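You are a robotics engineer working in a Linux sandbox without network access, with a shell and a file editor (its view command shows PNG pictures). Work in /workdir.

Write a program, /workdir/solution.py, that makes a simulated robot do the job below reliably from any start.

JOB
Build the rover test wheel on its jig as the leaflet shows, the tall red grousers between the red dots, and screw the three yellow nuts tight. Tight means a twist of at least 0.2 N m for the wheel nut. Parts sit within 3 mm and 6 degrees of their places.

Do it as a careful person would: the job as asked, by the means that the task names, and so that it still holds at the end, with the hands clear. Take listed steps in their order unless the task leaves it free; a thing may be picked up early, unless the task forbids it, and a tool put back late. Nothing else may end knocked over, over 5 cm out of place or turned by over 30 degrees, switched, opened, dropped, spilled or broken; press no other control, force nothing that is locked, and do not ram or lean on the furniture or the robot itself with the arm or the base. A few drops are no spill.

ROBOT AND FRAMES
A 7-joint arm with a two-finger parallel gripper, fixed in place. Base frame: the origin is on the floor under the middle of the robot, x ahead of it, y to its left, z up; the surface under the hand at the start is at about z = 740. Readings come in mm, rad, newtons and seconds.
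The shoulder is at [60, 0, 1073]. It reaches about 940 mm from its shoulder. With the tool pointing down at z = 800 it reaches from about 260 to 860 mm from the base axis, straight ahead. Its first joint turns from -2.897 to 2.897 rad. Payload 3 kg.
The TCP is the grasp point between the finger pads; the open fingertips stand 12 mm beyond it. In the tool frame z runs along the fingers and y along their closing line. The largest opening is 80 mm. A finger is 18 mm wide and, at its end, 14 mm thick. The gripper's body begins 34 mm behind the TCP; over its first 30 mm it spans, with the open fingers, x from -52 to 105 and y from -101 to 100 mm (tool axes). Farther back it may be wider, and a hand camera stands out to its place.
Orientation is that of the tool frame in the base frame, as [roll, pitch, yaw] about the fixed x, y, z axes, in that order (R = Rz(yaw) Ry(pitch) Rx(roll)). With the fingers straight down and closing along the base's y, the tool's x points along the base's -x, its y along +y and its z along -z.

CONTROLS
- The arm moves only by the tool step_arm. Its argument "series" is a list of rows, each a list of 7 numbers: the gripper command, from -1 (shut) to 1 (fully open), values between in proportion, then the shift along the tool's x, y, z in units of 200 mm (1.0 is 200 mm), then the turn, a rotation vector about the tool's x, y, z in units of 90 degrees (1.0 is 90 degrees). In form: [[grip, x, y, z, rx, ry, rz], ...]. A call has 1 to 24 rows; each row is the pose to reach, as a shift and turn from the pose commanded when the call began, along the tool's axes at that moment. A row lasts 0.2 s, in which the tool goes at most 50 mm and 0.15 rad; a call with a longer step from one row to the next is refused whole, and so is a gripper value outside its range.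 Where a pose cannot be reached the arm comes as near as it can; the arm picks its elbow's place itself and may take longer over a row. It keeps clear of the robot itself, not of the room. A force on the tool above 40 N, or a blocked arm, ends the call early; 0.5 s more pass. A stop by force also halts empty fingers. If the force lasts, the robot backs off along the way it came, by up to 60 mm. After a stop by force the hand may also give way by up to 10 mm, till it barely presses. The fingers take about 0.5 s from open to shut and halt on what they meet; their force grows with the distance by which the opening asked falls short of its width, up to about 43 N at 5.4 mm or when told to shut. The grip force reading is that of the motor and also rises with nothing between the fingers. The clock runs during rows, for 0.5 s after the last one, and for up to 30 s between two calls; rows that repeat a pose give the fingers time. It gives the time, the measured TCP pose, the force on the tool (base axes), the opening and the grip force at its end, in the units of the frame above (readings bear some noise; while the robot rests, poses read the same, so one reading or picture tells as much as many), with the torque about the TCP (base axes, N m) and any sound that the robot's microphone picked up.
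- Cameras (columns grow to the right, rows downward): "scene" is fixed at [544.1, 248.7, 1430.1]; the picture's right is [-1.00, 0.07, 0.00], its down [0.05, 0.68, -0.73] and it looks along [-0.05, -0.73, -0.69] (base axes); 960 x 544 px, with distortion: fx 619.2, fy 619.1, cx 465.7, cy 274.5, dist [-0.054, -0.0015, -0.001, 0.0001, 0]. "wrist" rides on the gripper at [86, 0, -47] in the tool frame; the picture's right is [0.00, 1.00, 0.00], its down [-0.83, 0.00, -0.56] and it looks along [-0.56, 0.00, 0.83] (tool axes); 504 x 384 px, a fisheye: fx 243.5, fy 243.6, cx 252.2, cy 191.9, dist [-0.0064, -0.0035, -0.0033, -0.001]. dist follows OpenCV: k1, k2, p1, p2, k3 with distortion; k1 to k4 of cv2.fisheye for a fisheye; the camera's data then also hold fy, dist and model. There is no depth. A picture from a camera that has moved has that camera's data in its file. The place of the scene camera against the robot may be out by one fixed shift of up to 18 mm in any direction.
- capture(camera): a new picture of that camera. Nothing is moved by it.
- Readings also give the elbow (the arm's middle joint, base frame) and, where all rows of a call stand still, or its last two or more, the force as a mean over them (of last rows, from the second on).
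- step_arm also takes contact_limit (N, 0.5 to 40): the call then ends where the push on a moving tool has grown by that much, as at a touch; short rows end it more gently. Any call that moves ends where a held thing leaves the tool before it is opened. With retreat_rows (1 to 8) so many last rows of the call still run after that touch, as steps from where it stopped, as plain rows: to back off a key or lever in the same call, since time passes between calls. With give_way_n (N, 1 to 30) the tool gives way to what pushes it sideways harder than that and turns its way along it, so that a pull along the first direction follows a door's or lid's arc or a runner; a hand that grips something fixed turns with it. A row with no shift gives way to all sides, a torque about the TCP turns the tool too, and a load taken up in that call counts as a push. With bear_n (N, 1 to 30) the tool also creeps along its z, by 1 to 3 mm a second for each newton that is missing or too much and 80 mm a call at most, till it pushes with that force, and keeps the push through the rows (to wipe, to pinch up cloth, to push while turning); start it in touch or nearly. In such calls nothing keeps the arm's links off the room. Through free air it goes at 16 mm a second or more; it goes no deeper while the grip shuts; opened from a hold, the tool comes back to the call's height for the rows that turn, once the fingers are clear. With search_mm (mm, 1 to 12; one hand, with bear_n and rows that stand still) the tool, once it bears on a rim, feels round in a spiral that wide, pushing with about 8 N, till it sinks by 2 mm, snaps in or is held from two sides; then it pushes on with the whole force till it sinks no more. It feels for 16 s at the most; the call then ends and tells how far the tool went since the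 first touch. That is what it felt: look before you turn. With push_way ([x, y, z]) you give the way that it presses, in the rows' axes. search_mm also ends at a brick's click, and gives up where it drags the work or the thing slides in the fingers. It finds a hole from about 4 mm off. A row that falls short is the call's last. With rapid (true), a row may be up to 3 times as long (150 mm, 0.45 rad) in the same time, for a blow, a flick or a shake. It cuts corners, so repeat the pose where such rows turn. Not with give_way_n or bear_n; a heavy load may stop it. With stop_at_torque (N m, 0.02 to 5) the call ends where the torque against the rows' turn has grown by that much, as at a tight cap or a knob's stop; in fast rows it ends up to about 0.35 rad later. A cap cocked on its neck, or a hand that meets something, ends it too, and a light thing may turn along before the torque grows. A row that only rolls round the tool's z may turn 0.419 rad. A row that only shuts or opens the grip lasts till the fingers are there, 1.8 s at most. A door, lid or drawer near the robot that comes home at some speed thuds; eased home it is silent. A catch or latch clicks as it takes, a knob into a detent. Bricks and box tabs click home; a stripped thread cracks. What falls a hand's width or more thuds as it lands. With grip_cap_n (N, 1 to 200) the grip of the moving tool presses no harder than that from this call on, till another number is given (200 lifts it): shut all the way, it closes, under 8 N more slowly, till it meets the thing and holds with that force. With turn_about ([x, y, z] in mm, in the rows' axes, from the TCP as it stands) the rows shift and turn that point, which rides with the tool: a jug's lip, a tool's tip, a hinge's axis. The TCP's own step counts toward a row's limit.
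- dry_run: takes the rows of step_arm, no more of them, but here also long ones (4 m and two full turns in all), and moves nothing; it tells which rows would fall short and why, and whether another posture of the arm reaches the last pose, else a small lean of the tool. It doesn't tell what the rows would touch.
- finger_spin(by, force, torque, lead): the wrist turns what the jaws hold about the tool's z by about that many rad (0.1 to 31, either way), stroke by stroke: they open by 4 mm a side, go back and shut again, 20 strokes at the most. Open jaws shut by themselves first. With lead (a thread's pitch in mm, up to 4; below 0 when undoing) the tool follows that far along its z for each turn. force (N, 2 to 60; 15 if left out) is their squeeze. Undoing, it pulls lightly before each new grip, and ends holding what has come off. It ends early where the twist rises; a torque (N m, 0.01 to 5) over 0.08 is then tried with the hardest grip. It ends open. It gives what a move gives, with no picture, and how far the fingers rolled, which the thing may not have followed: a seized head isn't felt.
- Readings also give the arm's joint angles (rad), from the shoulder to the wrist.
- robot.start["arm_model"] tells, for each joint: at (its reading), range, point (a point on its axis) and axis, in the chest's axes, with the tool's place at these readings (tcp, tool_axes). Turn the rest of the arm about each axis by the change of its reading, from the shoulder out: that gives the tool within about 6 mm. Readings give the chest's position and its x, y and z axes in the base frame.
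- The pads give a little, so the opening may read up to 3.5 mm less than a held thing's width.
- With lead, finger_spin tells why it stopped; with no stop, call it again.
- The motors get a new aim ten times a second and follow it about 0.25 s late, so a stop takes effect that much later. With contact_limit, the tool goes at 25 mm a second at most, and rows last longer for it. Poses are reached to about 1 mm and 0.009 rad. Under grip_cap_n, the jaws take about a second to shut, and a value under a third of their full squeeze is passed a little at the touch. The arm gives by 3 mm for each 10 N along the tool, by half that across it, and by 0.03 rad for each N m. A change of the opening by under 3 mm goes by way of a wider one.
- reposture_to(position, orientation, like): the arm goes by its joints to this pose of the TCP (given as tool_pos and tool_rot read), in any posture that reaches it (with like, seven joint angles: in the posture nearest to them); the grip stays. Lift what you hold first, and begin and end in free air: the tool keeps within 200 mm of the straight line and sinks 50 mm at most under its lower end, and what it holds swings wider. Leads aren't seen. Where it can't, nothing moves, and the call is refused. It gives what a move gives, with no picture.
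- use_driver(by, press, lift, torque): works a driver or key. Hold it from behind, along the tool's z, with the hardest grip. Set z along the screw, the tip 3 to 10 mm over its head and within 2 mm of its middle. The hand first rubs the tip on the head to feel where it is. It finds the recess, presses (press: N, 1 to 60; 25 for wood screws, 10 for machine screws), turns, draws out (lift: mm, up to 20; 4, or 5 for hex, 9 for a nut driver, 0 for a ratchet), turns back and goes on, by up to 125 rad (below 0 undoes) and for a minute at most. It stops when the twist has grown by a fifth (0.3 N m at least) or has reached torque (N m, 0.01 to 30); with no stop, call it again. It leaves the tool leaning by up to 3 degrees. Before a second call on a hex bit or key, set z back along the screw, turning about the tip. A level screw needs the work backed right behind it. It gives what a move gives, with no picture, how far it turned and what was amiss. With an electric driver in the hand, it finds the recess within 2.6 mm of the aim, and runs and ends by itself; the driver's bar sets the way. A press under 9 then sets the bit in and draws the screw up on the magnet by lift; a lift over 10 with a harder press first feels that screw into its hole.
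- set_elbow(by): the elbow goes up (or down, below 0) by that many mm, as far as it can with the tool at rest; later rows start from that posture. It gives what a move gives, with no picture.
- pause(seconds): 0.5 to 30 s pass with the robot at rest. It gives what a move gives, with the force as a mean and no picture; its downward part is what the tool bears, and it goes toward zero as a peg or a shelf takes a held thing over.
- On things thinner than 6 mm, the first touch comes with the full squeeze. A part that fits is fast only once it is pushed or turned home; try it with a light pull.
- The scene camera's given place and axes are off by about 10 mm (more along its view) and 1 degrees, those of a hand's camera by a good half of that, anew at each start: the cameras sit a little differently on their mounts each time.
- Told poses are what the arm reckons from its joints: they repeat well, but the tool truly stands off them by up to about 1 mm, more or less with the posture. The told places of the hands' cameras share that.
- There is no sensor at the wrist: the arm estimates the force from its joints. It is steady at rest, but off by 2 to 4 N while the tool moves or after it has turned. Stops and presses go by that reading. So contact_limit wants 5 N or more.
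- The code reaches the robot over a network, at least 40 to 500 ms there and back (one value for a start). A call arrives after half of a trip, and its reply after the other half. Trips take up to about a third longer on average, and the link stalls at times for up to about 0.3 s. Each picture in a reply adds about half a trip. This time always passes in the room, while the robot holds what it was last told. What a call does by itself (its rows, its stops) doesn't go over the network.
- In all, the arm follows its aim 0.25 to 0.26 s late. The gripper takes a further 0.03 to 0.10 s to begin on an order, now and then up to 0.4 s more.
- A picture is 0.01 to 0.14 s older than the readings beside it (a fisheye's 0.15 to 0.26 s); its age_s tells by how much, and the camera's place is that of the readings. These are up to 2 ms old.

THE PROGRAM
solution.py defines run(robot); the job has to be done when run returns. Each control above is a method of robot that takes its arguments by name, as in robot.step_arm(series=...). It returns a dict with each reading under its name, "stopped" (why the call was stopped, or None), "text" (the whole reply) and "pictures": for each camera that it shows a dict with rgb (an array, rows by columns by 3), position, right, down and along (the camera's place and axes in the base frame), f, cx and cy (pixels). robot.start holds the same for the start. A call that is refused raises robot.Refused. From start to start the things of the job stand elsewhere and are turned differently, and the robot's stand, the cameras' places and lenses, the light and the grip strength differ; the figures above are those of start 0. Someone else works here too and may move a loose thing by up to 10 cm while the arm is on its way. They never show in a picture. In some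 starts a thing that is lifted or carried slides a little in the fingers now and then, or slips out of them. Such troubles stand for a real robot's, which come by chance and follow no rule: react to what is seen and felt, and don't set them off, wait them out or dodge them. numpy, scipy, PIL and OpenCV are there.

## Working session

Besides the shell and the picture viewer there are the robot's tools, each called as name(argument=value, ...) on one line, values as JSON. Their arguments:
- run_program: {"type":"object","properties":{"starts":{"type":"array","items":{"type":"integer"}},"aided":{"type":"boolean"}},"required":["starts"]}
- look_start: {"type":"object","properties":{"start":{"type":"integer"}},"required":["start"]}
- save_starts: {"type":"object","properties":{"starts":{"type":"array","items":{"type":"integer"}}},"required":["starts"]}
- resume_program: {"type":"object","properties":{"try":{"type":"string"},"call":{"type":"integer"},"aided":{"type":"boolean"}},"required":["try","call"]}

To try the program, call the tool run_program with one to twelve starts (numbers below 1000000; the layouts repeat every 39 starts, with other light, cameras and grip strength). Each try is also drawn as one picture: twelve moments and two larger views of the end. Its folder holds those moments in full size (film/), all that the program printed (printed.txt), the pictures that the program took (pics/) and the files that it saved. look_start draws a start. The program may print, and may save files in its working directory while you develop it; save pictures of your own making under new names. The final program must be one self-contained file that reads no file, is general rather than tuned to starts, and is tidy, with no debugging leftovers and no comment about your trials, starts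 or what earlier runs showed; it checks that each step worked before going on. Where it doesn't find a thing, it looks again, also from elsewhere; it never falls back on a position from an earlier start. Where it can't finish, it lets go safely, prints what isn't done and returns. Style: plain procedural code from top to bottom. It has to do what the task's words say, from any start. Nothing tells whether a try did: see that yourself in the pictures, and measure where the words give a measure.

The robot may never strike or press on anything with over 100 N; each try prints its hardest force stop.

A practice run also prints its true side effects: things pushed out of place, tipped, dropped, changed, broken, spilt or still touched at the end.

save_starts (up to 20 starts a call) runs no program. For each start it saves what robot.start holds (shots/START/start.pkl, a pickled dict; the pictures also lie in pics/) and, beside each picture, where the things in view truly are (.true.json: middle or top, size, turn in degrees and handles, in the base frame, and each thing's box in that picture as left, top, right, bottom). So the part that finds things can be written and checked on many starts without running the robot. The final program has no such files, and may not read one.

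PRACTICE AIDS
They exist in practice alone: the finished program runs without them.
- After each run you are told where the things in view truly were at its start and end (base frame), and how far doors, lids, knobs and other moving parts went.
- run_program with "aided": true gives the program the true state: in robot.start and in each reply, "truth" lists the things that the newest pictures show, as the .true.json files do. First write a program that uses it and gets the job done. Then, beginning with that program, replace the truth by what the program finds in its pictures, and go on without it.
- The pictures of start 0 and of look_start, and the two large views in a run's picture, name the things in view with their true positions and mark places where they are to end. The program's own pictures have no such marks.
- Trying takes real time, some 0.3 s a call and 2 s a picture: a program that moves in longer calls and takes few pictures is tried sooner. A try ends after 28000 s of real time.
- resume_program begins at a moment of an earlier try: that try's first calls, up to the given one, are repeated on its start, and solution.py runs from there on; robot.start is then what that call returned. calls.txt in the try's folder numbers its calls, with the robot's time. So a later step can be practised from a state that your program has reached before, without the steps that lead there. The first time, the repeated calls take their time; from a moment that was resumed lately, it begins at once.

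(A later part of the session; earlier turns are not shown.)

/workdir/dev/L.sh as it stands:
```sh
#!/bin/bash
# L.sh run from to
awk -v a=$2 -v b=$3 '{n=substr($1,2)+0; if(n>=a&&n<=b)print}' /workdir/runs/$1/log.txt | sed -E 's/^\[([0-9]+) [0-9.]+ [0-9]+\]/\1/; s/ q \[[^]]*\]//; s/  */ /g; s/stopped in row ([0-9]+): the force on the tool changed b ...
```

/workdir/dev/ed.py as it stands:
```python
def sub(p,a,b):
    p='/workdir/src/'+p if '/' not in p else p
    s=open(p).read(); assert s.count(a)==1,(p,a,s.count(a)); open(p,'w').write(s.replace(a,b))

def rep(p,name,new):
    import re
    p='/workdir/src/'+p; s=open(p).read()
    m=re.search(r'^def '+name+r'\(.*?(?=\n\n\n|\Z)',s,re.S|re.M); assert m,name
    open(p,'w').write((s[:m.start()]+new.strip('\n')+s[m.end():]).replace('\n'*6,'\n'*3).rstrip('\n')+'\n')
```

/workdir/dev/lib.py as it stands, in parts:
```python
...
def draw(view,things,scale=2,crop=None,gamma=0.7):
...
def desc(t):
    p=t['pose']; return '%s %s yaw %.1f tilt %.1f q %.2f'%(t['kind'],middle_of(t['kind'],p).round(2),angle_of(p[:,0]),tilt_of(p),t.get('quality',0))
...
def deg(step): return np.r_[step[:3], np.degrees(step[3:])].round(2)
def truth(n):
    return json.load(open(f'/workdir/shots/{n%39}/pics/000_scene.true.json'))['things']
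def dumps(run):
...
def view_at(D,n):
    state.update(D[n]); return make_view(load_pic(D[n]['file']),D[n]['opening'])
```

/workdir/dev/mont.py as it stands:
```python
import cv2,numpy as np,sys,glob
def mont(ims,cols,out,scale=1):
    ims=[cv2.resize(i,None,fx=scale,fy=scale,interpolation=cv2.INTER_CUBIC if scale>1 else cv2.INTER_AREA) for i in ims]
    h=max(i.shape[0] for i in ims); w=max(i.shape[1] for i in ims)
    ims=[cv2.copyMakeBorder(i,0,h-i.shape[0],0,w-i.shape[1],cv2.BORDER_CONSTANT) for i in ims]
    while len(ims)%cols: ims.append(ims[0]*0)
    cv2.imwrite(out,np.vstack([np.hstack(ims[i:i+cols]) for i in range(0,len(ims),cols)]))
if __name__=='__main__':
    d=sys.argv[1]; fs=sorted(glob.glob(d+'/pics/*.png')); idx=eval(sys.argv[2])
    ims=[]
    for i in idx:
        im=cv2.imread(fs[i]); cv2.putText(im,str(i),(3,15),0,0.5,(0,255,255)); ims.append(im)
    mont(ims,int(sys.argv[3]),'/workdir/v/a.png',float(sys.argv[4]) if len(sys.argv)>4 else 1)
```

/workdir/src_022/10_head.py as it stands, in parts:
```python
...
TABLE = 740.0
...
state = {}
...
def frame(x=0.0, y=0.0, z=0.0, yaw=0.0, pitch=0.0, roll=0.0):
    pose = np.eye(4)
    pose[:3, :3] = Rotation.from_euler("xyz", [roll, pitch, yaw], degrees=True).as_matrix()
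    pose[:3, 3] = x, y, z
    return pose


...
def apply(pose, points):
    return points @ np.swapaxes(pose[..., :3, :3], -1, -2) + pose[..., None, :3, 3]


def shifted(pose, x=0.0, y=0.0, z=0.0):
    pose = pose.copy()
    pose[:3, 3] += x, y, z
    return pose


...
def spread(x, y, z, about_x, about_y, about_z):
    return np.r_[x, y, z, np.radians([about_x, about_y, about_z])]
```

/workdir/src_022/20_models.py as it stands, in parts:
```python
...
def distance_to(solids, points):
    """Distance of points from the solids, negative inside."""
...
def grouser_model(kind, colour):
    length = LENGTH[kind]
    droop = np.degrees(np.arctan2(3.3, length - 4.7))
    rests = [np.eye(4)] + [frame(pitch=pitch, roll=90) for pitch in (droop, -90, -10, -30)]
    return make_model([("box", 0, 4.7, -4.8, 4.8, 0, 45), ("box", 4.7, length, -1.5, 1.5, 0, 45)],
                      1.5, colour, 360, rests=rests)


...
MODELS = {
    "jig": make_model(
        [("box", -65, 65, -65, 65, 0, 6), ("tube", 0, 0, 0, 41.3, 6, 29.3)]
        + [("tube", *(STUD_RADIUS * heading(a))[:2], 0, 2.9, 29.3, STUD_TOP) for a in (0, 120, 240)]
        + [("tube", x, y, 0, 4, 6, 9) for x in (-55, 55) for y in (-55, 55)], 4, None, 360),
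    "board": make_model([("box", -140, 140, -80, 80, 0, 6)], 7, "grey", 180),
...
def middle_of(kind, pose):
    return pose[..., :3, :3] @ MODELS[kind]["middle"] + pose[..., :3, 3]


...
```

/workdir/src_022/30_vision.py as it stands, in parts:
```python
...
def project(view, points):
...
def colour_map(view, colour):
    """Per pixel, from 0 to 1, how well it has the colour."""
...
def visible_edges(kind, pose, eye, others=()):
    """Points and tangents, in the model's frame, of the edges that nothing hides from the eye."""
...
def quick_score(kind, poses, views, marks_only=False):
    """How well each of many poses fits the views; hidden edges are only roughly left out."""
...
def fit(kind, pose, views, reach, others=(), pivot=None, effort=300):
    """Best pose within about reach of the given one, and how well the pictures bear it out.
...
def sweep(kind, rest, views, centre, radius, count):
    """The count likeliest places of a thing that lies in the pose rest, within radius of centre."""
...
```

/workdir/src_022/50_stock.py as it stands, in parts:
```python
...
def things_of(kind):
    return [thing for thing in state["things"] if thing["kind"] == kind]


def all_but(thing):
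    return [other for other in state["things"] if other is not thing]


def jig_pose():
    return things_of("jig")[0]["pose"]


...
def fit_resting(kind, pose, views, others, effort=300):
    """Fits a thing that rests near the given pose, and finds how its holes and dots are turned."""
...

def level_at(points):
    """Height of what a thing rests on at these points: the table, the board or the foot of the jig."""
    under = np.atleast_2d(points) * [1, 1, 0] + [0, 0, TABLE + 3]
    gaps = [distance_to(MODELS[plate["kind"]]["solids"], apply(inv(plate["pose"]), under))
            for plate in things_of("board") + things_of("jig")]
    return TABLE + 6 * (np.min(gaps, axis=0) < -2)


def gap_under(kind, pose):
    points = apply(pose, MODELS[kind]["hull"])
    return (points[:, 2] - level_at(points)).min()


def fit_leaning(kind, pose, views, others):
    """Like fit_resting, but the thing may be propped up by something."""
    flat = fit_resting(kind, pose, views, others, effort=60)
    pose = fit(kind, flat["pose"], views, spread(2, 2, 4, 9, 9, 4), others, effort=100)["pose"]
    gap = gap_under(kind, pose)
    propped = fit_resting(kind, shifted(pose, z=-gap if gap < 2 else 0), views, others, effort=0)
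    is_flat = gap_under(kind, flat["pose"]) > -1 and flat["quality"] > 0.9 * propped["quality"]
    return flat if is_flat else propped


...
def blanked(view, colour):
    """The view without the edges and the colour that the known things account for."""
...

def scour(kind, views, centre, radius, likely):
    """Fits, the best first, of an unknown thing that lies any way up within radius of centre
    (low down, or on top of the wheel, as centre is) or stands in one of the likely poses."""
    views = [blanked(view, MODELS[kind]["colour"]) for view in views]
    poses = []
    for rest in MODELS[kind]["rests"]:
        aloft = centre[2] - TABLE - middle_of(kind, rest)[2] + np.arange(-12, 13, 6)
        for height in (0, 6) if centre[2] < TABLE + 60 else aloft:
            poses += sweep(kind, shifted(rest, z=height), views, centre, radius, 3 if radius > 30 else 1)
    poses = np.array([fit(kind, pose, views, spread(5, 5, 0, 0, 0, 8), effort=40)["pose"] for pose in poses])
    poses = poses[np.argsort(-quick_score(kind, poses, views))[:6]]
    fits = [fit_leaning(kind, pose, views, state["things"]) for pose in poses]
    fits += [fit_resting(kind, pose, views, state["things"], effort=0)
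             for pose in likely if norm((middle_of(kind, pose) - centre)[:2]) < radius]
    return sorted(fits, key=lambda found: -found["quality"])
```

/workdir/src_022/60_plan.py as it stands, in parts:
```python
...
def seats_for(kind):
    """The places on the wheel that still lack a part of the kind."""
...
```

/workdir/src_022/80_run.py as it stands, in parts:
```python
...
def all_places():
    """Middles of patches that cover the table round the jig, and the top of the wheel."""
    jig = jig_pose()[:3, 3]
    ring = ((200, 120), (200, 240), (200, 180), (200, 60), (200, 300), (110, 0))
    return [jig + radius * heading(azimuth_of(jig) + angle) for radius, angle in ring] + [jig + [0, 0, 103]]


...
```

View /workdir/v/a.png

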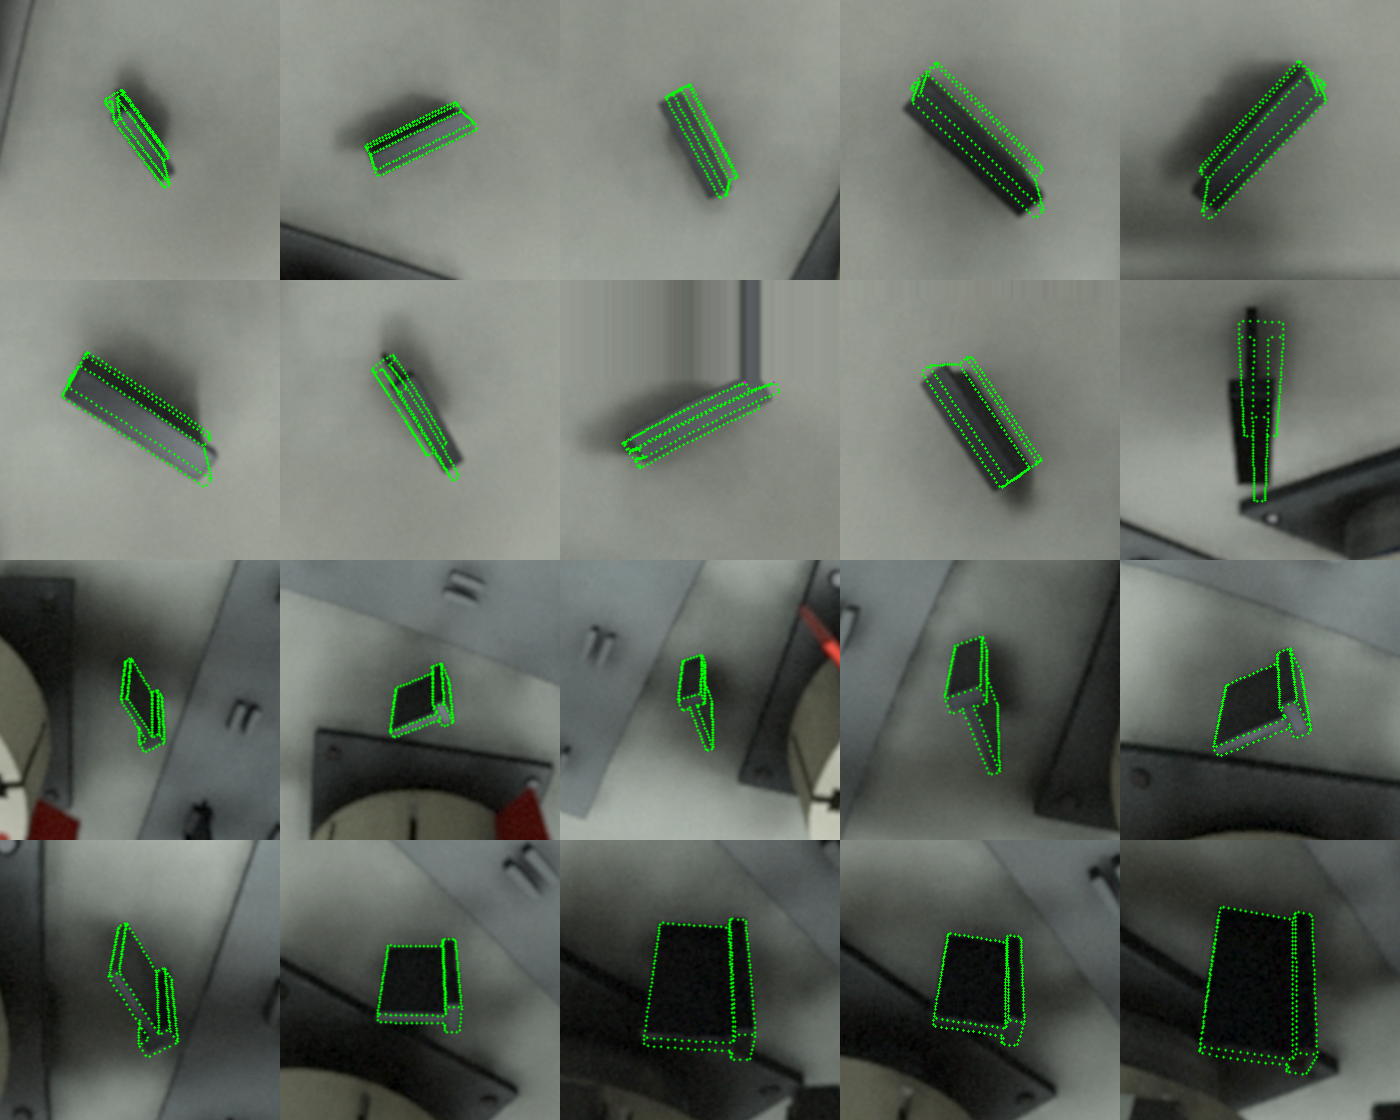

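```bash
cd /workdir/dev && cat > t26.py <<'EOF'
from lib import *
D=dumps('022_start7'); P=[652,116,762]
old=[view_at(D,n) for n in (254,257,260)]
new=[view_at(D,n) for n in (273,270,266,263)][::-1]
t=min(things_of('low'),key=lambda t:norm(middle_of('low',t['pose'])-P))
o=all_but(t)
for vs in (new[:1],new[:2],new[2:]):
    print('--')
    print('wide',desc(fit_resting('low',t['pose'],vs,o)))
    print('noanneal',desc(fit_resting('low',t['pose'],vs,o,effort=0)))
    print('tight',desc(fit('low',t['pose'],vs,spread(.7,.7,.3,.1,.1,1),o,effort=0)))
    f=fit('low',t['pose'],old+vs,spread(4,4,.3,.1,.1,10),o,effort=0); print('joint',desc(f), [round(fit('low',f['pose'],[v],spread(.3,.3,.3,0,0,0),o,effort=0)['quality'],2) for v in vs])
v=view_at(D,279); tool=v['tool']
plumb = tool @ frame(pitch=np.degrees(np.arctan2(-tool[2, 0], -tool[2, 2])))
ims=[]
for reach,eff in ((spread(0.8, 0.5, 0.8, 0.7, 1.5, 0.7),0),(spread(7, 0.5, 10, 1, 20, 1),300),(spread(4,.5,3,1,3,20),300),(spread(7, 0.5, 10, 1, 20, 15),400)):
    f=fit('low',tool@state['hold'],[v],reach,pivot=plumb,effort=eff); print(desc(f),deg(f['step'])); ims.append(draw(v,[f],2,crop=400))
cv2.imwrite('/workdir/v/a.png',np.hstack(ims))
EOF
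python3 t26.py
```

```text
--
wide low [652.06 114.42 761.98] yaw 36.9 tilt 0.5 q 0.49
noanneal low [652.16 114.53 761.9 ] yaw 35.2 tilt 0.6 q 0.51
tight low [652.11 114.65 761.83] yaw 33.9 tilt 0.6 q 0.51
joint low [651.84 114.91 761.37] yaw 33.8 tilt 0.6 q 0.53 [np.float64(0.51)]
--
wide low [648.21 111.24 761.91] yaw 40.5 tilt 0.5 q 0.43
noanneal low [652.19 114.56 762.02] yaw 34.8 tilt 0.6 q 0.44
tight low [652.15 114.64 761.95] yaw 34.0 tilt 0.6 q 0.44
joint low [651.86 114.92 761.42] yaw 33.8 tilt 0.6 q 0.49 [np.float64(0.51), np.float64(0.34)]
--
wide low [649.16 110.15 761.99] yaw 47.6 tilt 0.5 q 0.41
noanneal low [652.3  114.62 762.02] yaw 33.9 tilt 0.6 q 0.38
tight low [652.24 114.69 761.97] yaw 33.7 tilt 0.6 q 0.38
joint low [651.89 114.95 761.36] yaw 33.8 tilt 0.6 q 0.47 [np.float64(0.43), np.float64(0.33)]
low [648.09 153.4  865.51] yaw -79.7 tilt 0.4 q 0.25 [ 0.12  0.27  0.05 -0.1   0.18 -0.01]
low [649.43 152.5  864.99] yaw -79.6 tilt 0.7 q 0.36 [-1.15 -0.57  0.56  0.7   0.49 -0.1 ]
low [649.45 152.39 865.9 ] yaw -96.2 tilt 2.2 q 0.48 [-0.23 -0.49 -0.32  0.72 -2.18 16.51]
low [649.32 152.37 865.95] yaw -96.0 tilt 2.4 q 0.48 [-0.01 -0.5  -0.37  0.68 -2.42 16.32]
```

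View /workdir/v/a.png

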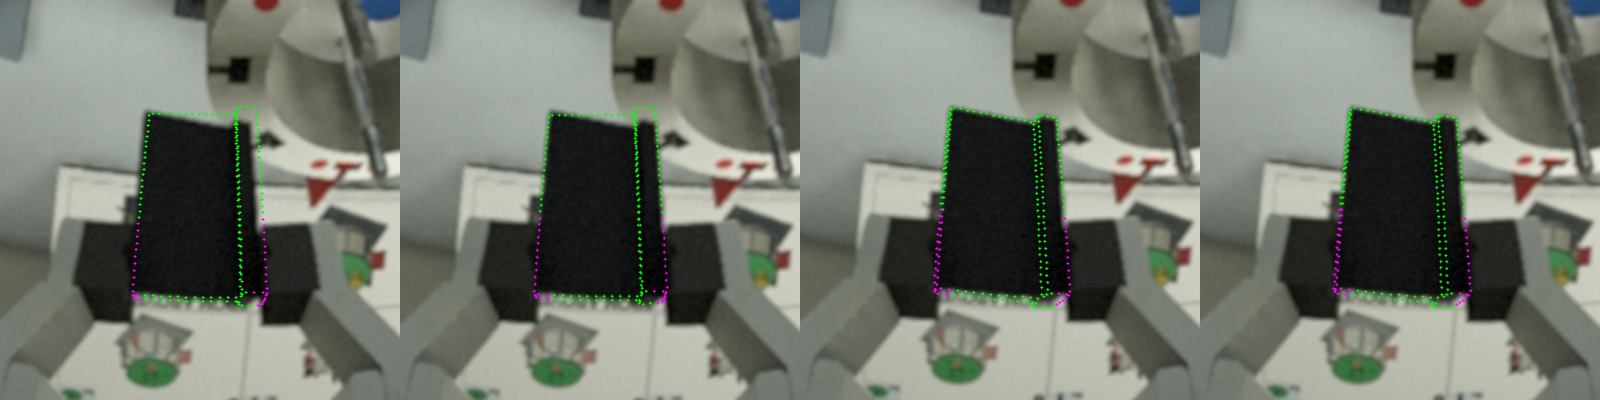

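```bash
cd /workdir/dev && ./L.sh 022_start11 0 60 200 | grep -v '^[0-9]* \. ' | grep -v TRUE | head -40; cat > t27.py <<'EOF'
from lib import *
D=dumps('022_start11'); ns=list(D)[:7]; n=[k for k in D if k>60][0]; th=D[n]['things']; m=D[n]['mount']
ims=[]
for k in ns[1:]:
    D[k]['mount']=m; v=view_at(D,k); ims.append(draw(v,[t for t in th if t['kind'] in('board','nut')],2))
mont(ims,3,'/workdir/v/a.png',0.6)
print([t for t in truth(11) if 'board' in t['name']])
EOF
python3 t27.py
```

```text
16 mount [-0.17 0.38 11.08 -0.55 0.41 0.15] [(0.69 [0.1 0.06 -0.15]) (0.68 [0.03 -0.18 -0.52]) (0.68 [-0.03 -0.01 0.2]) (0.7 [-0.13 -0.16 0.16]) (0.7 [0.2 0.14 0.36])]
16 jig [637.26 64.98 792.27] yaw 0.3 tilt 0.0 q 0.69
16 found leaflet [920.03 57.5 874.12] yaw 1.5 tilt 30.0 q 0.52
22 found rim [465.12 291.32 764.68] yaw 52.0 tilt 0.0 q 0.49
22 found keeper [746.29 224.14 747.93] yaw 45.1 tilt 0.1 q 0.68
22 found flange [601.96 203.09 751.17] yaw 27.9 tilt 0.0 q 0.71
22 found board [ 615.99 -147.88 741.73] yaw 170.6 tilt 0.1 q 0.71
22 found tall [ 645.81 -205.15 767.11] yaw -9.5 tilt 0.1 q 0.47
22 found tall [ 588.13 -143.3 767.15] yaw -8.8 tilt 0.1 q 0.45
22 found tall [ 729.25 -112.69 767.34] yaw -8.2 tilt 0.1 q 0.39
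22 found low [ 706.34 -215.06 767.29] yaw -8.5 tilt 0.1 q 0.50
22 found low [ 648.4 -153.13 767.19] yaw -7.8 tilt 0.1 q 0.49
22 found low [ 574.28 -193.78 767.26] yaw -10.1 tilt 0.1 q 0.47
22 found low [590.97 -90.87 766.81] yaw -12.5 tilt 0.1 q 0.46
22 found low [ 714.72 -163.83 767.18] yaw -7.7 tilt 0.1 q 0.45
22 found low [ 657.34 -101.65 766.94] yaw -6.4 tilt 0.1 q 0.41
22 found nut [ 516.64 -145.45 753.05] yaw 0.0 tilt 0.0 q 0.33
22 found nut [520.62 -74.86 753.13] yaw 0.0 tilt 0.0 q 0.32
33 leads ['nut [431.86 325.94 758.2 ] yaw -53.8 tilt 90.0 q 0.02' 'nut [474.29 319.77 758.22] yaw -95.1 tilt 90.0 q 0.00' 'nut [437.48 311.98 752.22] yaw 132.5 tilt 90.0 q 0.00']
42 leads ['nut [ 503.39 -184.94 757.84] yaw 3.6 tilt 2.2 q 0.59' 'nut [ 503.78 -184.47 758.67] yaw 2.2 tilt 0.0 q 0.58' 'nut [ 498.27 -187.14 761.82] yaw 34.5 tilt 56.4 q 0.25']
51 close nut [ 502.41 -184.22 757.94] yaw 1.2 tilt 5.9 q 0.46 pitch 5
51 found nut [ 502.41 -184.22 757.94] yaw 1.2 tilt 5.9 q 0.46
51 ===== ['flange [601.96 203.09 751.17] yaw 27.9 tilt 0.0 q 0.00']
51 plan flange [601.96 203.09 751.17] yaw 27.9 tilt 0.0 q 0.00 cost 1.9 [ 28. 40. 0. -101. 501.]
54 confirm flange [601.9 204.26 750.26] yaw 27.2 tilt 0.0 q 0.78 [0.79] [ 0.5 1.06 -0.9 -0.77]
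57 confirm flange [601.75 204.22 750.12] yaw 27.1 tilt 0.1 q 0.78 [0.8 0.77] [-0.14 0.01 -0.15 -0.11]
58 at grip [ 0.26 -0.56 0.27 0.2 0.32 -0.24]
[]
```

View /workdir/v/a.png

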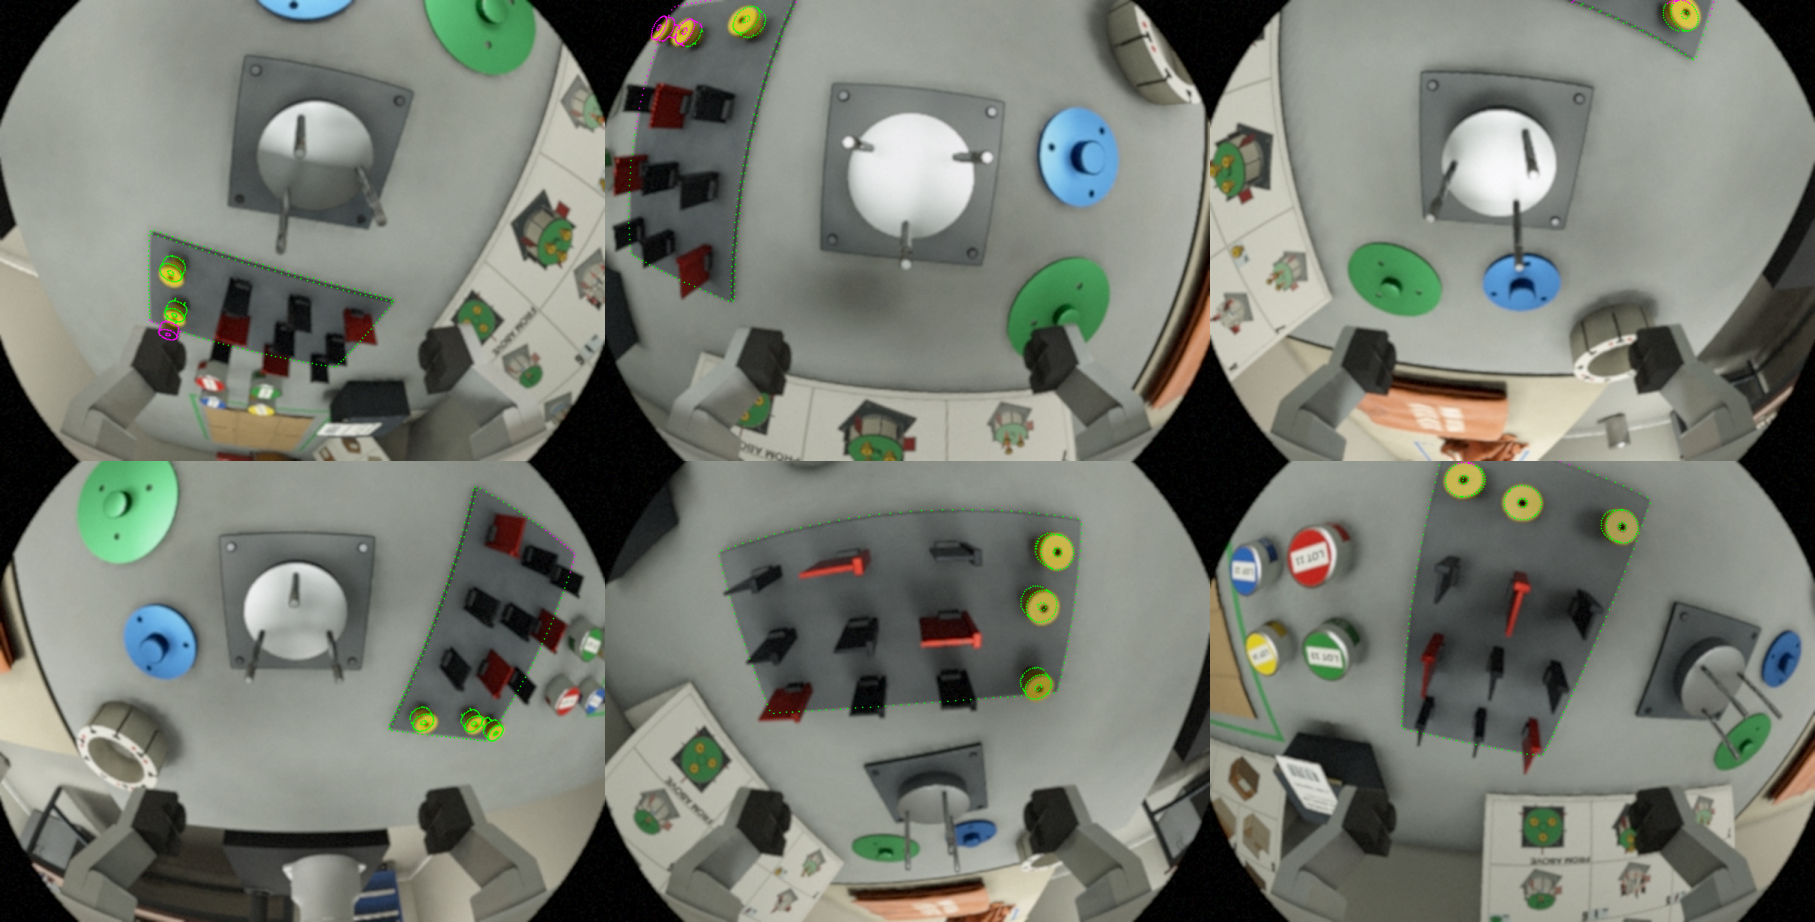

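```bash
cd /workdir/dev && ./L.sh 022_start4 466 487 250 | grep -v '^[0-9]* \. '; cat > t28.py <<'EOF'
from lib import *
D=dumps('022_start4'); ns=[n for n in D if 466<n<487]; print(ns)
vs=[view_at(D,n) for n in ns[3:]]
place=all_places()[-1]
fs=scour('nut',vs,place,70,seats_for('nut'))
print([desc(f) for f in fs])
f=fit_resting('nut',jig_pose()@frame(32,0,92),vs,state['things']); print(desc(f))
b=[blanked(v,'yellow') for v in vs]
f=fit_resting('nut',jig_pose()@frame(32,0,92),b,state['things']); print(desc(f))
f2=fit_leaning('nut',f['pose'],b,state['things']); print(desc(f2))
print([desc(t) for t in things_of('nut')])
mont([draw(v,[f],2,crop=400) for v in vs]+[cv2.cvtColor((v['yellow']*255).astype(np.uint8),cv2.COLOR_GRAY2BGR) for v in b],3,'/workdir/v/a.png')
EOF
python3 t28.py
```

```text
477 leads ['nut [655.39 28.66 759.99] yaw 179.8 tilt 178.3 q 0.01' 'nut [656.15 30.5 758.81] yaw 0.0 tilt 0.0 q 0.01' 'nut [653.13 27.51 757.01] yaw 104.3 tilt 68.0 q 0.01']
486 leads ['nut [669.36 115.84 842.77] yaw -0.1 tilt 0.0 q 0.02' 'nut [670.71 116.25 841.42] yaw 1.0 tilt 4.7 q 0.02' 'nut [669.32 115.48 843.9 ] yaw 0.6 tilt 2.6 q 0.02']
486 ===== ['nut [454.31 -82.45 758.49] yaw 0.0 tilt 0.0 q 0.00']
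486 plan nut [454.31 -82.45 758.49] yaw 0.0 tilt 0.0 q 0.00 cost 0.1 [ 25. 38. 0. 54. 329.]
[470, 473, 477, 480, 483, 486]
['nut [669.36 115.84 842.77] yaw -0.1 tilt 0.0 q 0.02', 'nut [670.71 116.25 841.42] yaw 1.0 tilt 4.7 q 0.02', 'nut [669.32 115.48 843.9 ] yaw 0.6 tilt 2.6 q 0.02', 'nut [670.77 116.   852.65] yaw -178.4 tilt 175.8 q 0.01', 'nut [668.6  115.91 850.59] yaw 0.1 tilt 0.1 q 0.01', 'nut [669.83 115.83 854.82] yaw -178.9 tilt 180.0 q 0.01', 'nut [675.1  116.12 843.71] yaw -179.9 tilt 174.2 q 0.01', 'nut [620.29 143.91 850.62] yaw 120.1 tilt 0.1 q 0.00', 'nut [620.14  88.53 850.54] yaw -119.9 tilt 0.1 q 0.00']
nut [668.71 115.66 844.37] yaw 0.1 tilt 0.1 q 0.75
nut [668.61 115.91 844.53] yaw 0.1 tilt 0.1 q 0.02
nut [669.81 115.38 842.78] yaw -0.6 tilt 3.0 q 0.02
['nut [454.31 -82.45 758.49] yaw 0.0 tilt 0.0 q 0.00', 'nut [ 435.92 -148.59  758.59] yaw -0.0 tilt 0.0 q 0.00']
```

View /workdir/v/a.png

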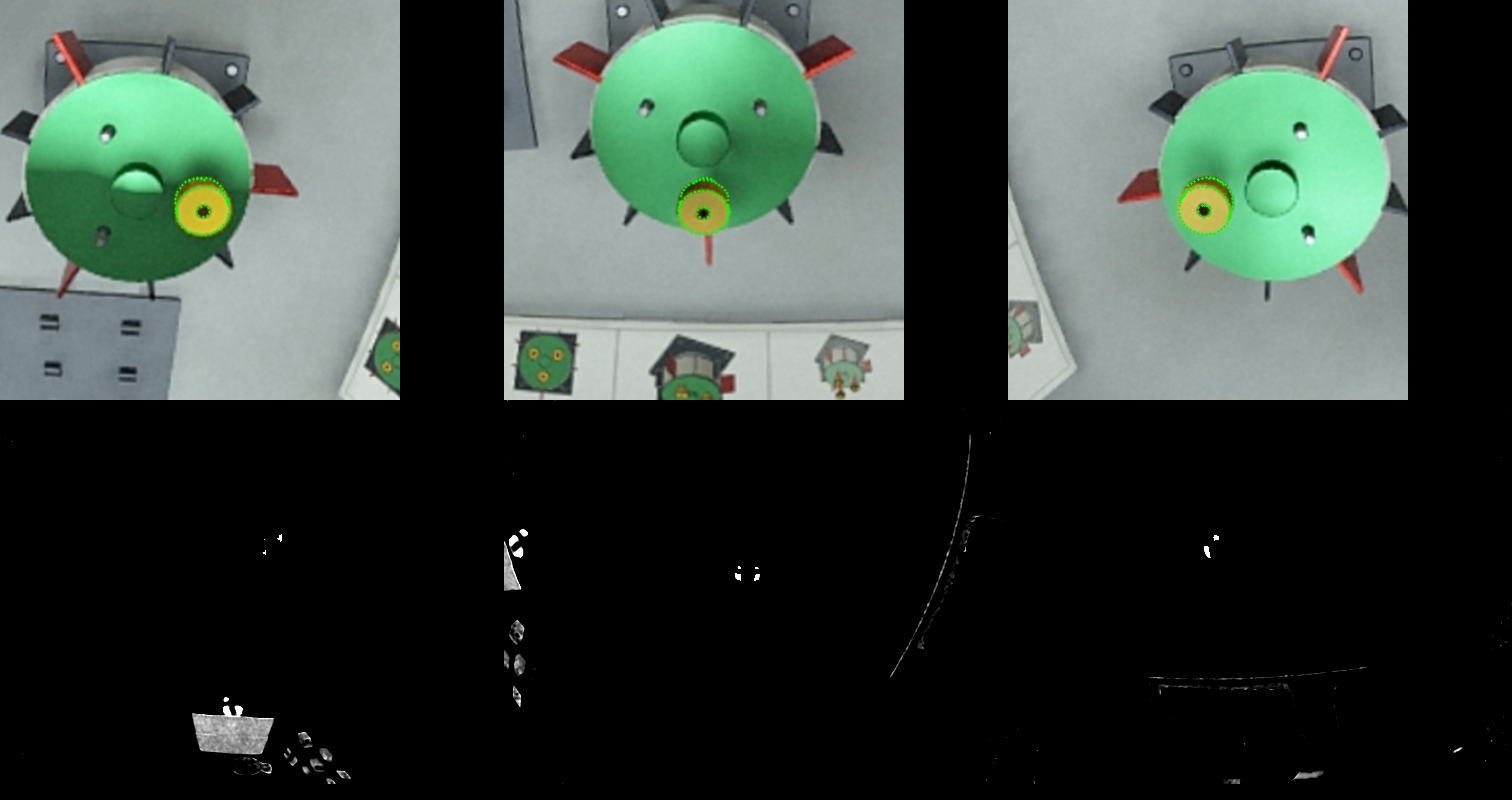

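```bash
cd /workdir && cat dev/t21.py && (cd dev && timeout 500 python3 t21.py > /tmp/t21_old.txt 2>&1; tail -50 /tmp/t21_old.txt | cut -c1-200)
```

```text
from lib import *
C=pickle.load(open('cases2.pkl','rb'))
for c in C[int(sys.argv[1])::2]:
    kind={'l':'low','t':'tall','w':'nut'}[c['t']['name'][0]]
    views=[view_at(c['D'],n) for n in c['ns']]
    t0=time.time()
    fits=scour(kind,views,np.r_[c['place'][:2],TABLE],150,[])
    trues=[np.array(t['centre']) for n in c['ns'] for t in c['D'][n]['truth'] if t['name']==c['t']['name']]
    good=[f for f in fits if norm(middle_of(kind,f['pose'])-c['t']['centre'])<15]
    bad=[f for f in fits if min(norm(middle_of(kind,f['pose'])-t) for t in trues)>=15]
    def sh(F):
        if not F: return None
        f=F[0]
        return '%s pitch %.0f tilt %.0f q %.2f'%((middle_of(kind,f['pose'])-c['t']['centre']).round(1),np.degrees(np.arcsin(-f['pose'][2,0])),tilt_of(f['pose']),f['quality'])
    print('%2d'%c['i'],kind,'%.1f'%(time.time()-t0),len(good),sh(good),'| bad',sh(bad),flush=True)
Traceback (most recent call last):
  File "/workdir/dev/t21.py", line 3, in <module>
    for c in C[int(sys.argv[1])::2]:
                   ~~~~~~~~^^^
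IndexError: list index out of range
```

```bash
cd /workdir/dev && (python3 t21.py 0 > /tmp/o0.txt & python3 t21.py 1 > /tmp/o1.txt; wait); cd /workdir && cat > /tmp/e.py <<'EOF'
exec(open('dev/ed.py').read())
sub('20_models.py','for pitch in (droop, -90, -10, -30)]','for pitch in (droop, -90, 90, -10, -30)]')
rep('50_stock.py','level_at','''
def level_at(points):
    """Height of what a thing rests on at these points: the table, the board or the foot of the jig."""
    gaps = [distance_to(MODELS[plate["kind"]]["solids"], apply(inv(plate["pose"]), points) * [1, 1, 0] + [0, 0, 3])
            for plate in things_of("board") + things_of("jig")]
    return TABLE + 6 * (np.min(gaps, axis=0) < -2)
''')
sub('50_stock.py','flat["quality"] > 0.9 * propped["quality"]','flat["quality"] > 0.85 * propped["quality"]')
sub('50_stock.py','gap_under(kind, flat["pose"]) > -1 and','gap_under(kind, flat["pose"]) > -2.5 and')
rep('50_stock.py','blanked','''
def blanked(view, kind):
    """The view without the edges and the colour of those known things that might pass for one of the kind."""
    colour, known = MODELS[kind]["colour"], np.zeros(view["free"].shape, np.uint8)
    for thing in state["things"] if colour == "black" else things_of(kind):
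        points = MODELS[thing["kind"]]["skin"]
        if thing["kind"] in ("jig", "board", "flange", "rim", "keeper"):
            points = visible_edges(thing["kind"], thing["pose"], view["camera"][:3, 3], all_but(thing))[0]
        places = project(view, apply(thing["pose"], points))
        column, row = np.clip(places + 0.5, 0, np.array(known.shape[::-1]) - 1).astype(int).T
        known[row, column] = 1
    rest = 1 - cv2.dilate(known, np.ones((5, 5), np.uint8))
    tint = {colour: colour_map(view, colour) * rest} if colour else {}
    return dict(view, field=view["field"] * rest[..., None], **tint)
''')
rep('50_stock.py','scour','''
def scour(kind, views, centre, radius, likely):
    """Fits, the best first, of an unknown thing that lies any way up within radius of centre
    (low down, or on top of the wheel, as centre is) or stands in one of the likely poses."""
    fits = [fit_resting(kind, pose, views, state["things"], effort=0)
            for pose in likely if norm((middle_of(kind, pose) - centre)[:2]) < radius]
    views = [blanked(view, kind) for view in views]
    poses = []
    for rest in MODELS[kind]["rests"]:
        aloft = centre[2] - TABLE - middle_of(kind, rest)[2] + np.arange(-12, 13, 6)
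        for height in (0, 6) if centre[2] < TABLE + 60 else aloft:
            poses += sweep(kind, shifted(rest, z=height), views, centre, radius, 3 if radius > 30 else 1)
    poses = np.array([fit(kind, pose, views, spread(5, 5, 0, 0, 0, 8), effort=40)["pose"] for pose in poses])
    poses = poses[np.argsort(-quick_score(kind, poses, views))[:6]]
    fits += [fit_leaning(kind, pose, views, state["things"]) for pose in poses]
    return sorted(fits, key=lambda found: -found["quality"])
''')
EOF
python3 /tmp/e.py; cd dev; (python3 t21.py 0 > /tmp/n0.txt & python3 t21.py 1 > /tmp/n1.txt; wait); paste -d'\n' <(cat /tmp/o[01].txt) <(cat /tmp/n[01].txt) | sed 's/  */ /g' | cut -c1-150
```

```text
 0 tall 5.9 5 [-1.1 -0.4 0.3] pitch 6 tilt 89 q 0.58 | bad [ -0.7 -12.1 15.9] pitch -15 tilt 98 q 0.24
 0 tall 6.4 5 [-1.1 -0.4 0.3] pitch 6 tilt 89 q 0.58 | bad [ -0.7 -12.1 15.9] pitch -15 tilt 98 q 0.24
 0 tall 5.6 6 [-0.4 -0.1 -0.4] pitch 6 tilt 90 q 0.62 | bad None
 0 tall 6.6 6 [-0.4 -0.1 -0.4] pitch 6 tilt 90 q 0.62 | bad None
 1 low 5.4 4 [-0.3 -0.7 -0.6] pitch -5 tilt 89 q 0.48 | bad [-92.1 66.9 14.3] pitch -74 tilt 98 q 0.24
 1 low 6.3 5 [-0.4 -0.7 -0.7] pitch -7 tilt 90 q 0.49 | bad [-87.2 66.5 11.7] pitch 79 tilt 92 q 0.23
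 2 low 5.4 3 [-3.5 1.9 -0.7] pitch -90 tilt 90 q 0.42 | bad None
 2 low 5.9 4 [-0.9 -0.3 -0.2] pitch 90 tilt 90 q 0.55 | bad None
 2 low 5.2 3 [-1.4 0. 8.5] pitch -89 tilt 91 q 0.44 | bad None
 2 low 6.3 4 [-0.9 -0.3 -0.3] pitch 90 tilt 90 q 0.58 | bad None
 3 low 5.5 4 [ 0.1 -0.3 -0.8] pitch 9 tilt 90 q 0.51 | bad [-111.9 -113.7 5.5] pitch 9 tilt 90 q 0.18
 3 low 6.2 4 [ 0.1 -0.3 -0.8] pitch 9 tilt 90 q 0.51 | bad [-111.9 -113.7 5.5] pitch 9 tilt 90 q 0.18
 4 low 5.3 2 [-3.1 1. -8.6] pitch 9 tilt 90 q 0.27 | bad [ 111. -208. 2.5] pitch -84 tilt 94 q 0.31
 4 low 5.7 2 [-3.1 1. -8.6] pitch 9 tilt 90 q 0.27 | bad [ 107.4 -206.1 6.8] pitch -90 tilt 90 q 0.27
 5 tall 6.4 5 [-1.3 -0.2 0.2] pitch 6 tilt 90 q 0.61 | bad [-4.1 -8.4 16.4] pitch -30 tilt 90 q 0.22
 5 tall 6.3 5 [-0.9 0.3 -0.3] pitch 6 tilt 90 q 0.62 | bad [-3. -5.8 17.1] pitch -36 tilt 103 q 0.32
 5 tall 5.8 6 [-1.3 -0.4 0.1] pitch 6 tilt 90 q 0.62 | bad None
 5 tall 6.3 5 [-1.4 -0.6 0.5] pitch 5 tilt 91 q 0.62 | bad [-4.2 -9.1 16.6] pitch -30 tilt 90 q 0.26
 6 low 5.5 0 None | bad [-150.9 24.2 -2.1] pitch -10 tilt 90 q 0.29
 6 low 6.1 0 None | bad [-152. 27. -0.1] pitch -9 tilt 84 q 0.25
 7 low 5.2 4 [-1.3 -0.4 -0.2] pitch 6 tilt 91 q 0.63 | bad [65.5 70.3 12.6] pitch -22 tilt 96 q 0.22
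 7 low 6.3 4 [-1.3 -0.4 -0.2] pitch 6 tilt 91 q 0.63 | bad [65.5 87.8 16. ] pitch 71 tilt 86 q 0.24
 8 low 5.4 0 None | bad [ 48.5 128.3 -0.2] pitch -49 tilt 90 q 0.26
 8 low 6.8 0 None | bad [ 50.6 131.5 2.2] pitch -49 tilt 84 q 0.26
 9 tall 5.8 6 [-0.2 0.9 -0. ] pitch 6 tilt 90 q 0.57 | bad None
 9 tall 6.6 6 [-0.2 0.9 -0. ] pitch 6 tilt 90 q 0.57 | bad None
 9 tall 5.9 6 [1.9 0.2 0.8] pitch 4 tilt 88 q 0.59 | bad None
 9 tall 6.7 6 [1.9 0.2 0.8] pitch 4 tilt 88 q 0.59 | bad None
10 nut 4.0 6 [ 0.3 -1. -0. ] pitch 68 tilt 68 q 0.41 | bad None
10 nut 3.9 6 [ 0.3 -1.1 -0. ] pitch 68 tilt 68 q 0.53 | bad None
11 low 5.7 3 [ 0.5 0.2 -0.6] pitch -90 tilt 90 q 0.47 | bad [15.3 1.4 -6.9] pitch 17 tilt 88 q 0.24
11 low 6.3 2 [ 0.5 0.2 -0.6] pitch -90 tilt 90 q 0.48 | bad [ 94.2 -19.7 6.3] pitch 87 tilt 91 q 0.14
11 low 5.6 5 [-0.2 -0.1 -0.3] pitch -90 tilt 90 q 0.51 | bad [-144.7 -210.2 -6.1] pitch -10 tilt 90 q 0.26
11 low 6.4 6 [-0.2 -0.1 -0.3] pitch -90 tilt 90 q 0.51 | bad None
12 low 5.4 3 [-0.4 0.1 -1.2] pitch 9 tilt 90 q 0.57 | bad [-36.2 72.7 -0.9] pitch 9 tilt 90 q 0.21
12 low 6.2 3 [-0.4 0.1 -1.2] pitch 9 tilt 90 q 0.57 | bad None
13 tall 5.9 6 [1. 0.9 3.1] pitch -9 tilt 95 q 0.42 | bad None
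13 tall 6.1 6 [1.2 0.6 1.8] pitch -8 tilt 93 q 0.47 | bad None
 0 tall 6.3 6 [-0.6 -0.1 -0.5] pitch 6 tilt 90 q 0.61 | bad None
 0 tall 6.3 6 [-0.6 -0.1 -0.5] pitch 6 tilt 90 q 0.61 | bad None
 1 low 5.2 4 [-0.4 -0.2 -1.2] pitch -10 tilt 90 q 0.54 | bad [-7.2 91.3 6.5] pitch -73 tilt 87 q 0.23
 1 low 6.3 4 [-0.4 -0.2 -1.2] pitch -10 tilt 90 q 0.55 | bad [-8.4 90.1 6.2] pitch -73 tilt 88 q 0.23
 1 low 5.1 3 [-1.1 0.6 -1.6] pitch -8 tilt 91 q 0.48 | bad None
 1 low 6.2 2 [ 0.2 -0.1 0.3] pitch -6 tilt 93 q 0.49 | bad None
 2 low 5.2 2 [-2.6 -0. 6. ] pitch -90 tilt 90 q 0.39 | bad [-146.2 -8.3 -9.5] pitch 9 tilt 90 q 0.17
 2 low 6.1 2 [-0.2 -0.4 -0.5] pitch 90 tilt 90 q 0.53 | bad [-146.2 -8.3 -9.5] pitch 9 tilt 90 q 0.17
 3 low 5.2 5 [ 0.2 -0.5 -0.5] pitch 8 tilt 91 q 0.52 | bad [-119.1 -114.1 2.9] pitch -10 tilt 90 q 0.17
 3 low 6.0 5 [ 0.2 -0.5 -0.5] pitch 8 tilt 91 q 0.52 | bad [-119.1 -114.1 2.9] pitch -10 tilt 90 q 0.17
 3 low 5.3 5 [ 0.2 -0.3 -0.9] pitch 9 tilt 90 q 0.53 | bad [-110.9 -103.8 5.9] pitch 4 tilt 87 q 0.17
 3 low 6.3 5 [ 0.2 -0.3 -0.9] pitch 9 tilt 90 q 0.53 | bad [-110.1 -105.8 8.8] pitch 90 tilt 90 q 0.16
 4 low 5.3 3 [-3.1 1.6 -8.5] pitch 9 tilt 90 q 0.34 | bad None
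 4 low 6.0 3 [-3.1 1.6 -8.5] pitch 9 tilt 90 q 0.34 | bad None
 5 tall 6.0 5 [-0.6 -0.2 -0.3] pitch 6 tilt 90 q 0.61 | bad [ -3.5 -10. 16.3] pitch -30 tilt 90 q 0.25
 5 tall 6.3 6 [-0.6 -0.2 -0.3] pitch 6 tilt 90 q 0.63 | bad None
 6 low 5.4 4 [ 0. 1.3 -6.4] pitch 3 tilt 88 q 0.34 | bad [-68.1 45.5 -11.6] pitch 9 tilt 90 q 0.13
 6 low 5.9 6 [ 0.1 1.5 -4.4] pitch 14 tilt 90 q 0.39 | bad None
 7 low 5.5 6 [-0.4 -0.6 -1. ] pitch 9 tilt 90 q 0.61 | bad None
 7 low 6.0 6 [-0.4 -0.6 -1. ] pitch 9 tilt 90 q 0.61 | bad None
 7 low 5.5 4 [-0.7 -1.5 0.1] pitch 8 tilt 88 q 0.55 | bad [90.3 -8.4 15.6] pitch -47 tilt 87 q 0.24
 7 low 6.3 4 [-0.9 -1.2 -0.6] pitch 9 tilt 90 q 0.54 | bad [90.3 -8.4 15.6] pitch -47 tilt 87 q 0.24
 8 low 5.3 2 [ 0.4 -7.5 -6.2] pitch -90 tilt 90 q 0.32 | bad [ 1.7 -11.8 -9.9] pitch 9 tilt 90 q 0.39
 8 low 6.4 2 [-0.5 -1.3 -0.4] pitch 90 tilt 90 q 0.52 | bad [ 1.7 -11.8 -9.9] pitch 9 tilt 90 q 0.39
 9 tall 5.8 5 [-0.8 0.3 0.2] pitch 6 tilt 90 q 0.54 | bad [-13. -0.8 17.7] pitch -84 tilt 85 q 0.35
 9 tall 6.5 5 [-0.8 0.3 0.2] pitch 6 tilt 90 q 0.54 | bad [-13. -0.8 17.7] pitch -84 tilt 85 q 0.35
10 nut 3.9 6 [ 0.4 -0.1 0.1] pitch 68 tilt 68 q 0.49 | bad None
10 nut 3.7 6 [ 0.3 -0.2 -0. ] pitch 68 tilt 68 q 0.59 | bad None
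10 nut 4.0 6 [ 0.4 -0.1 0.1] pitch 68 tilt 68 q 0.52 | bad None
10 nut 3.8 6 [ 0.4 -0.1 0.1] pitch 68 tilt 68 q 0.63 | bad None
11 low 5.6 3 [0.1 1. 0.1] pitch -89 tilt 91 q 0.56 | bad [47.2 44.3 -0.1] pitch -10 tilt 90 q 0.25
11 low 6.0 4 [0.1 1. 0.1] pitch -89 tilt 91 q 0.56 | bad [46.9 44.5 -0.1] pitch -10 tilt 90 q 0.25
12 low 5.4 4 [0.9 0.8 0.8] pitch 1 tilt 89 q 0.53 | bad [ 7.8 8.3 11.6] pitch -82 tilt 97 q 0.29
12 low 6.0 5 [0.9 0.8 0.8] pitch 1 tilt 89 q 0.53 | bad [13.5 45.1 8.7] pitch -90 tilt 90 q 0.19
12 low 5.5 4 [0.9 0.8 0.8] pitch 2 tilt 89 q 0.52 | bad None
12 low 6.0 4 [0.9 0.8 0.8] pitch 2 tilt 89 q 0.52 | bad None
```

```bash
cd /workdir/dev && cat > t29.py <<'EOF'
from lib import *
C=pickle.load(open('cases2.pkl','rb'))
ims=[]
for c in C:
    if c['i'] not in (4,6): continue
    views=[view_at(c['D'],n) for n in c['ns']]
    print(c['t'],c['place'])
    fits=scour('low',views,np.r_[c['t']['centre'][:2],TABLE],20,[])
    print([desc(f)+' p%.0f'%np.degrees(np.arcsin(-f['pose'][2,0])) for f in fits[:3]])
    ims+=[draw(v,fits[:1],3,crop=260) for v in views]
mont(ims,6,'/workdir/v/a.png')
EOF
python3 t29.py
```

```text
{'name': 'low grouser', 'centre': [757.0, 560.0, 752.0], 'size': [26.0, 10.0, 45.0], 'yaw': -14.0, 'tilt': 90, 'foot_top_z': [740.0, 764.0]} [707.2 431.8 740.4]
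['low [746.21 559.88 753.74] yaw -23.4 tilt 88.4 q 0.28 p-80', 'low [753.49 560.65 750.46] yaw -3.1 tilt 90.0 q 0.28 p-30', 'low [754.14 559.94 743.42] yaw -8.7 tilt 90.0 q 0.27 p9']
{'name': 'low grouser', 'centre': [757.0, 560.0, 752.0], 'size': [26.0, 10.0, 45.0], 'yaw': -14.0, 'tilt': 90, 'foot_top_z': [740.0, 764.0]} [676.21 471.61 740.29]
['low [752.65 560.32 752.96] yaw -4.8 tilt 90.0 q 0.37 p-10', 'low [753.62 560.84 750.49] yaw -4.2 tilt 90.0 q 0.35 p-30', 'low [753.08 561.24 747.06] yaw -7.1 tilt 90.0 q 0.34 p-10']
{'name': 'low grouser', 'centre': [702.0, 418.0, 755.0], 'size': [26.0, 10.0, 45.0], 'yaw': 133.0, 'tilt': 90, 'foot_top_z': [743.0, 767.0]} [704.24 428.38 739.59]
['low [702.07 419.51 750.57] yaw -46.5 tilt 90.4 q 0.37 p14', 'low [702.06 419.53 749.31] yaw -46.8 tilt 90.0 q 0.36 p9', 'low [702.18 419.06 750.22] yaw -46.8 tilt 89.6 q 0.34 p4']
{'name': 'low grouser', 'centre': [702.0, 418.0, 755.0], 'size': [26.0, 10.0, 45.0], 'yaw': 133.0, 'tilt': 90, 'foot_top_z': [743.0, 767.0]} [622.08 334.79 740.08]
['low [703.7  417.15 750.31] yaw 132.9 tilt 88.8 q 0.33 p14', 'low [703.65 417.29 749.23] yaw 134.1 tilt 90.0 q 0.32 p9', 'low [698.24 418.3  758.03] yaw -52.2 tilt 89.2 q 0.20 p-38']
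```

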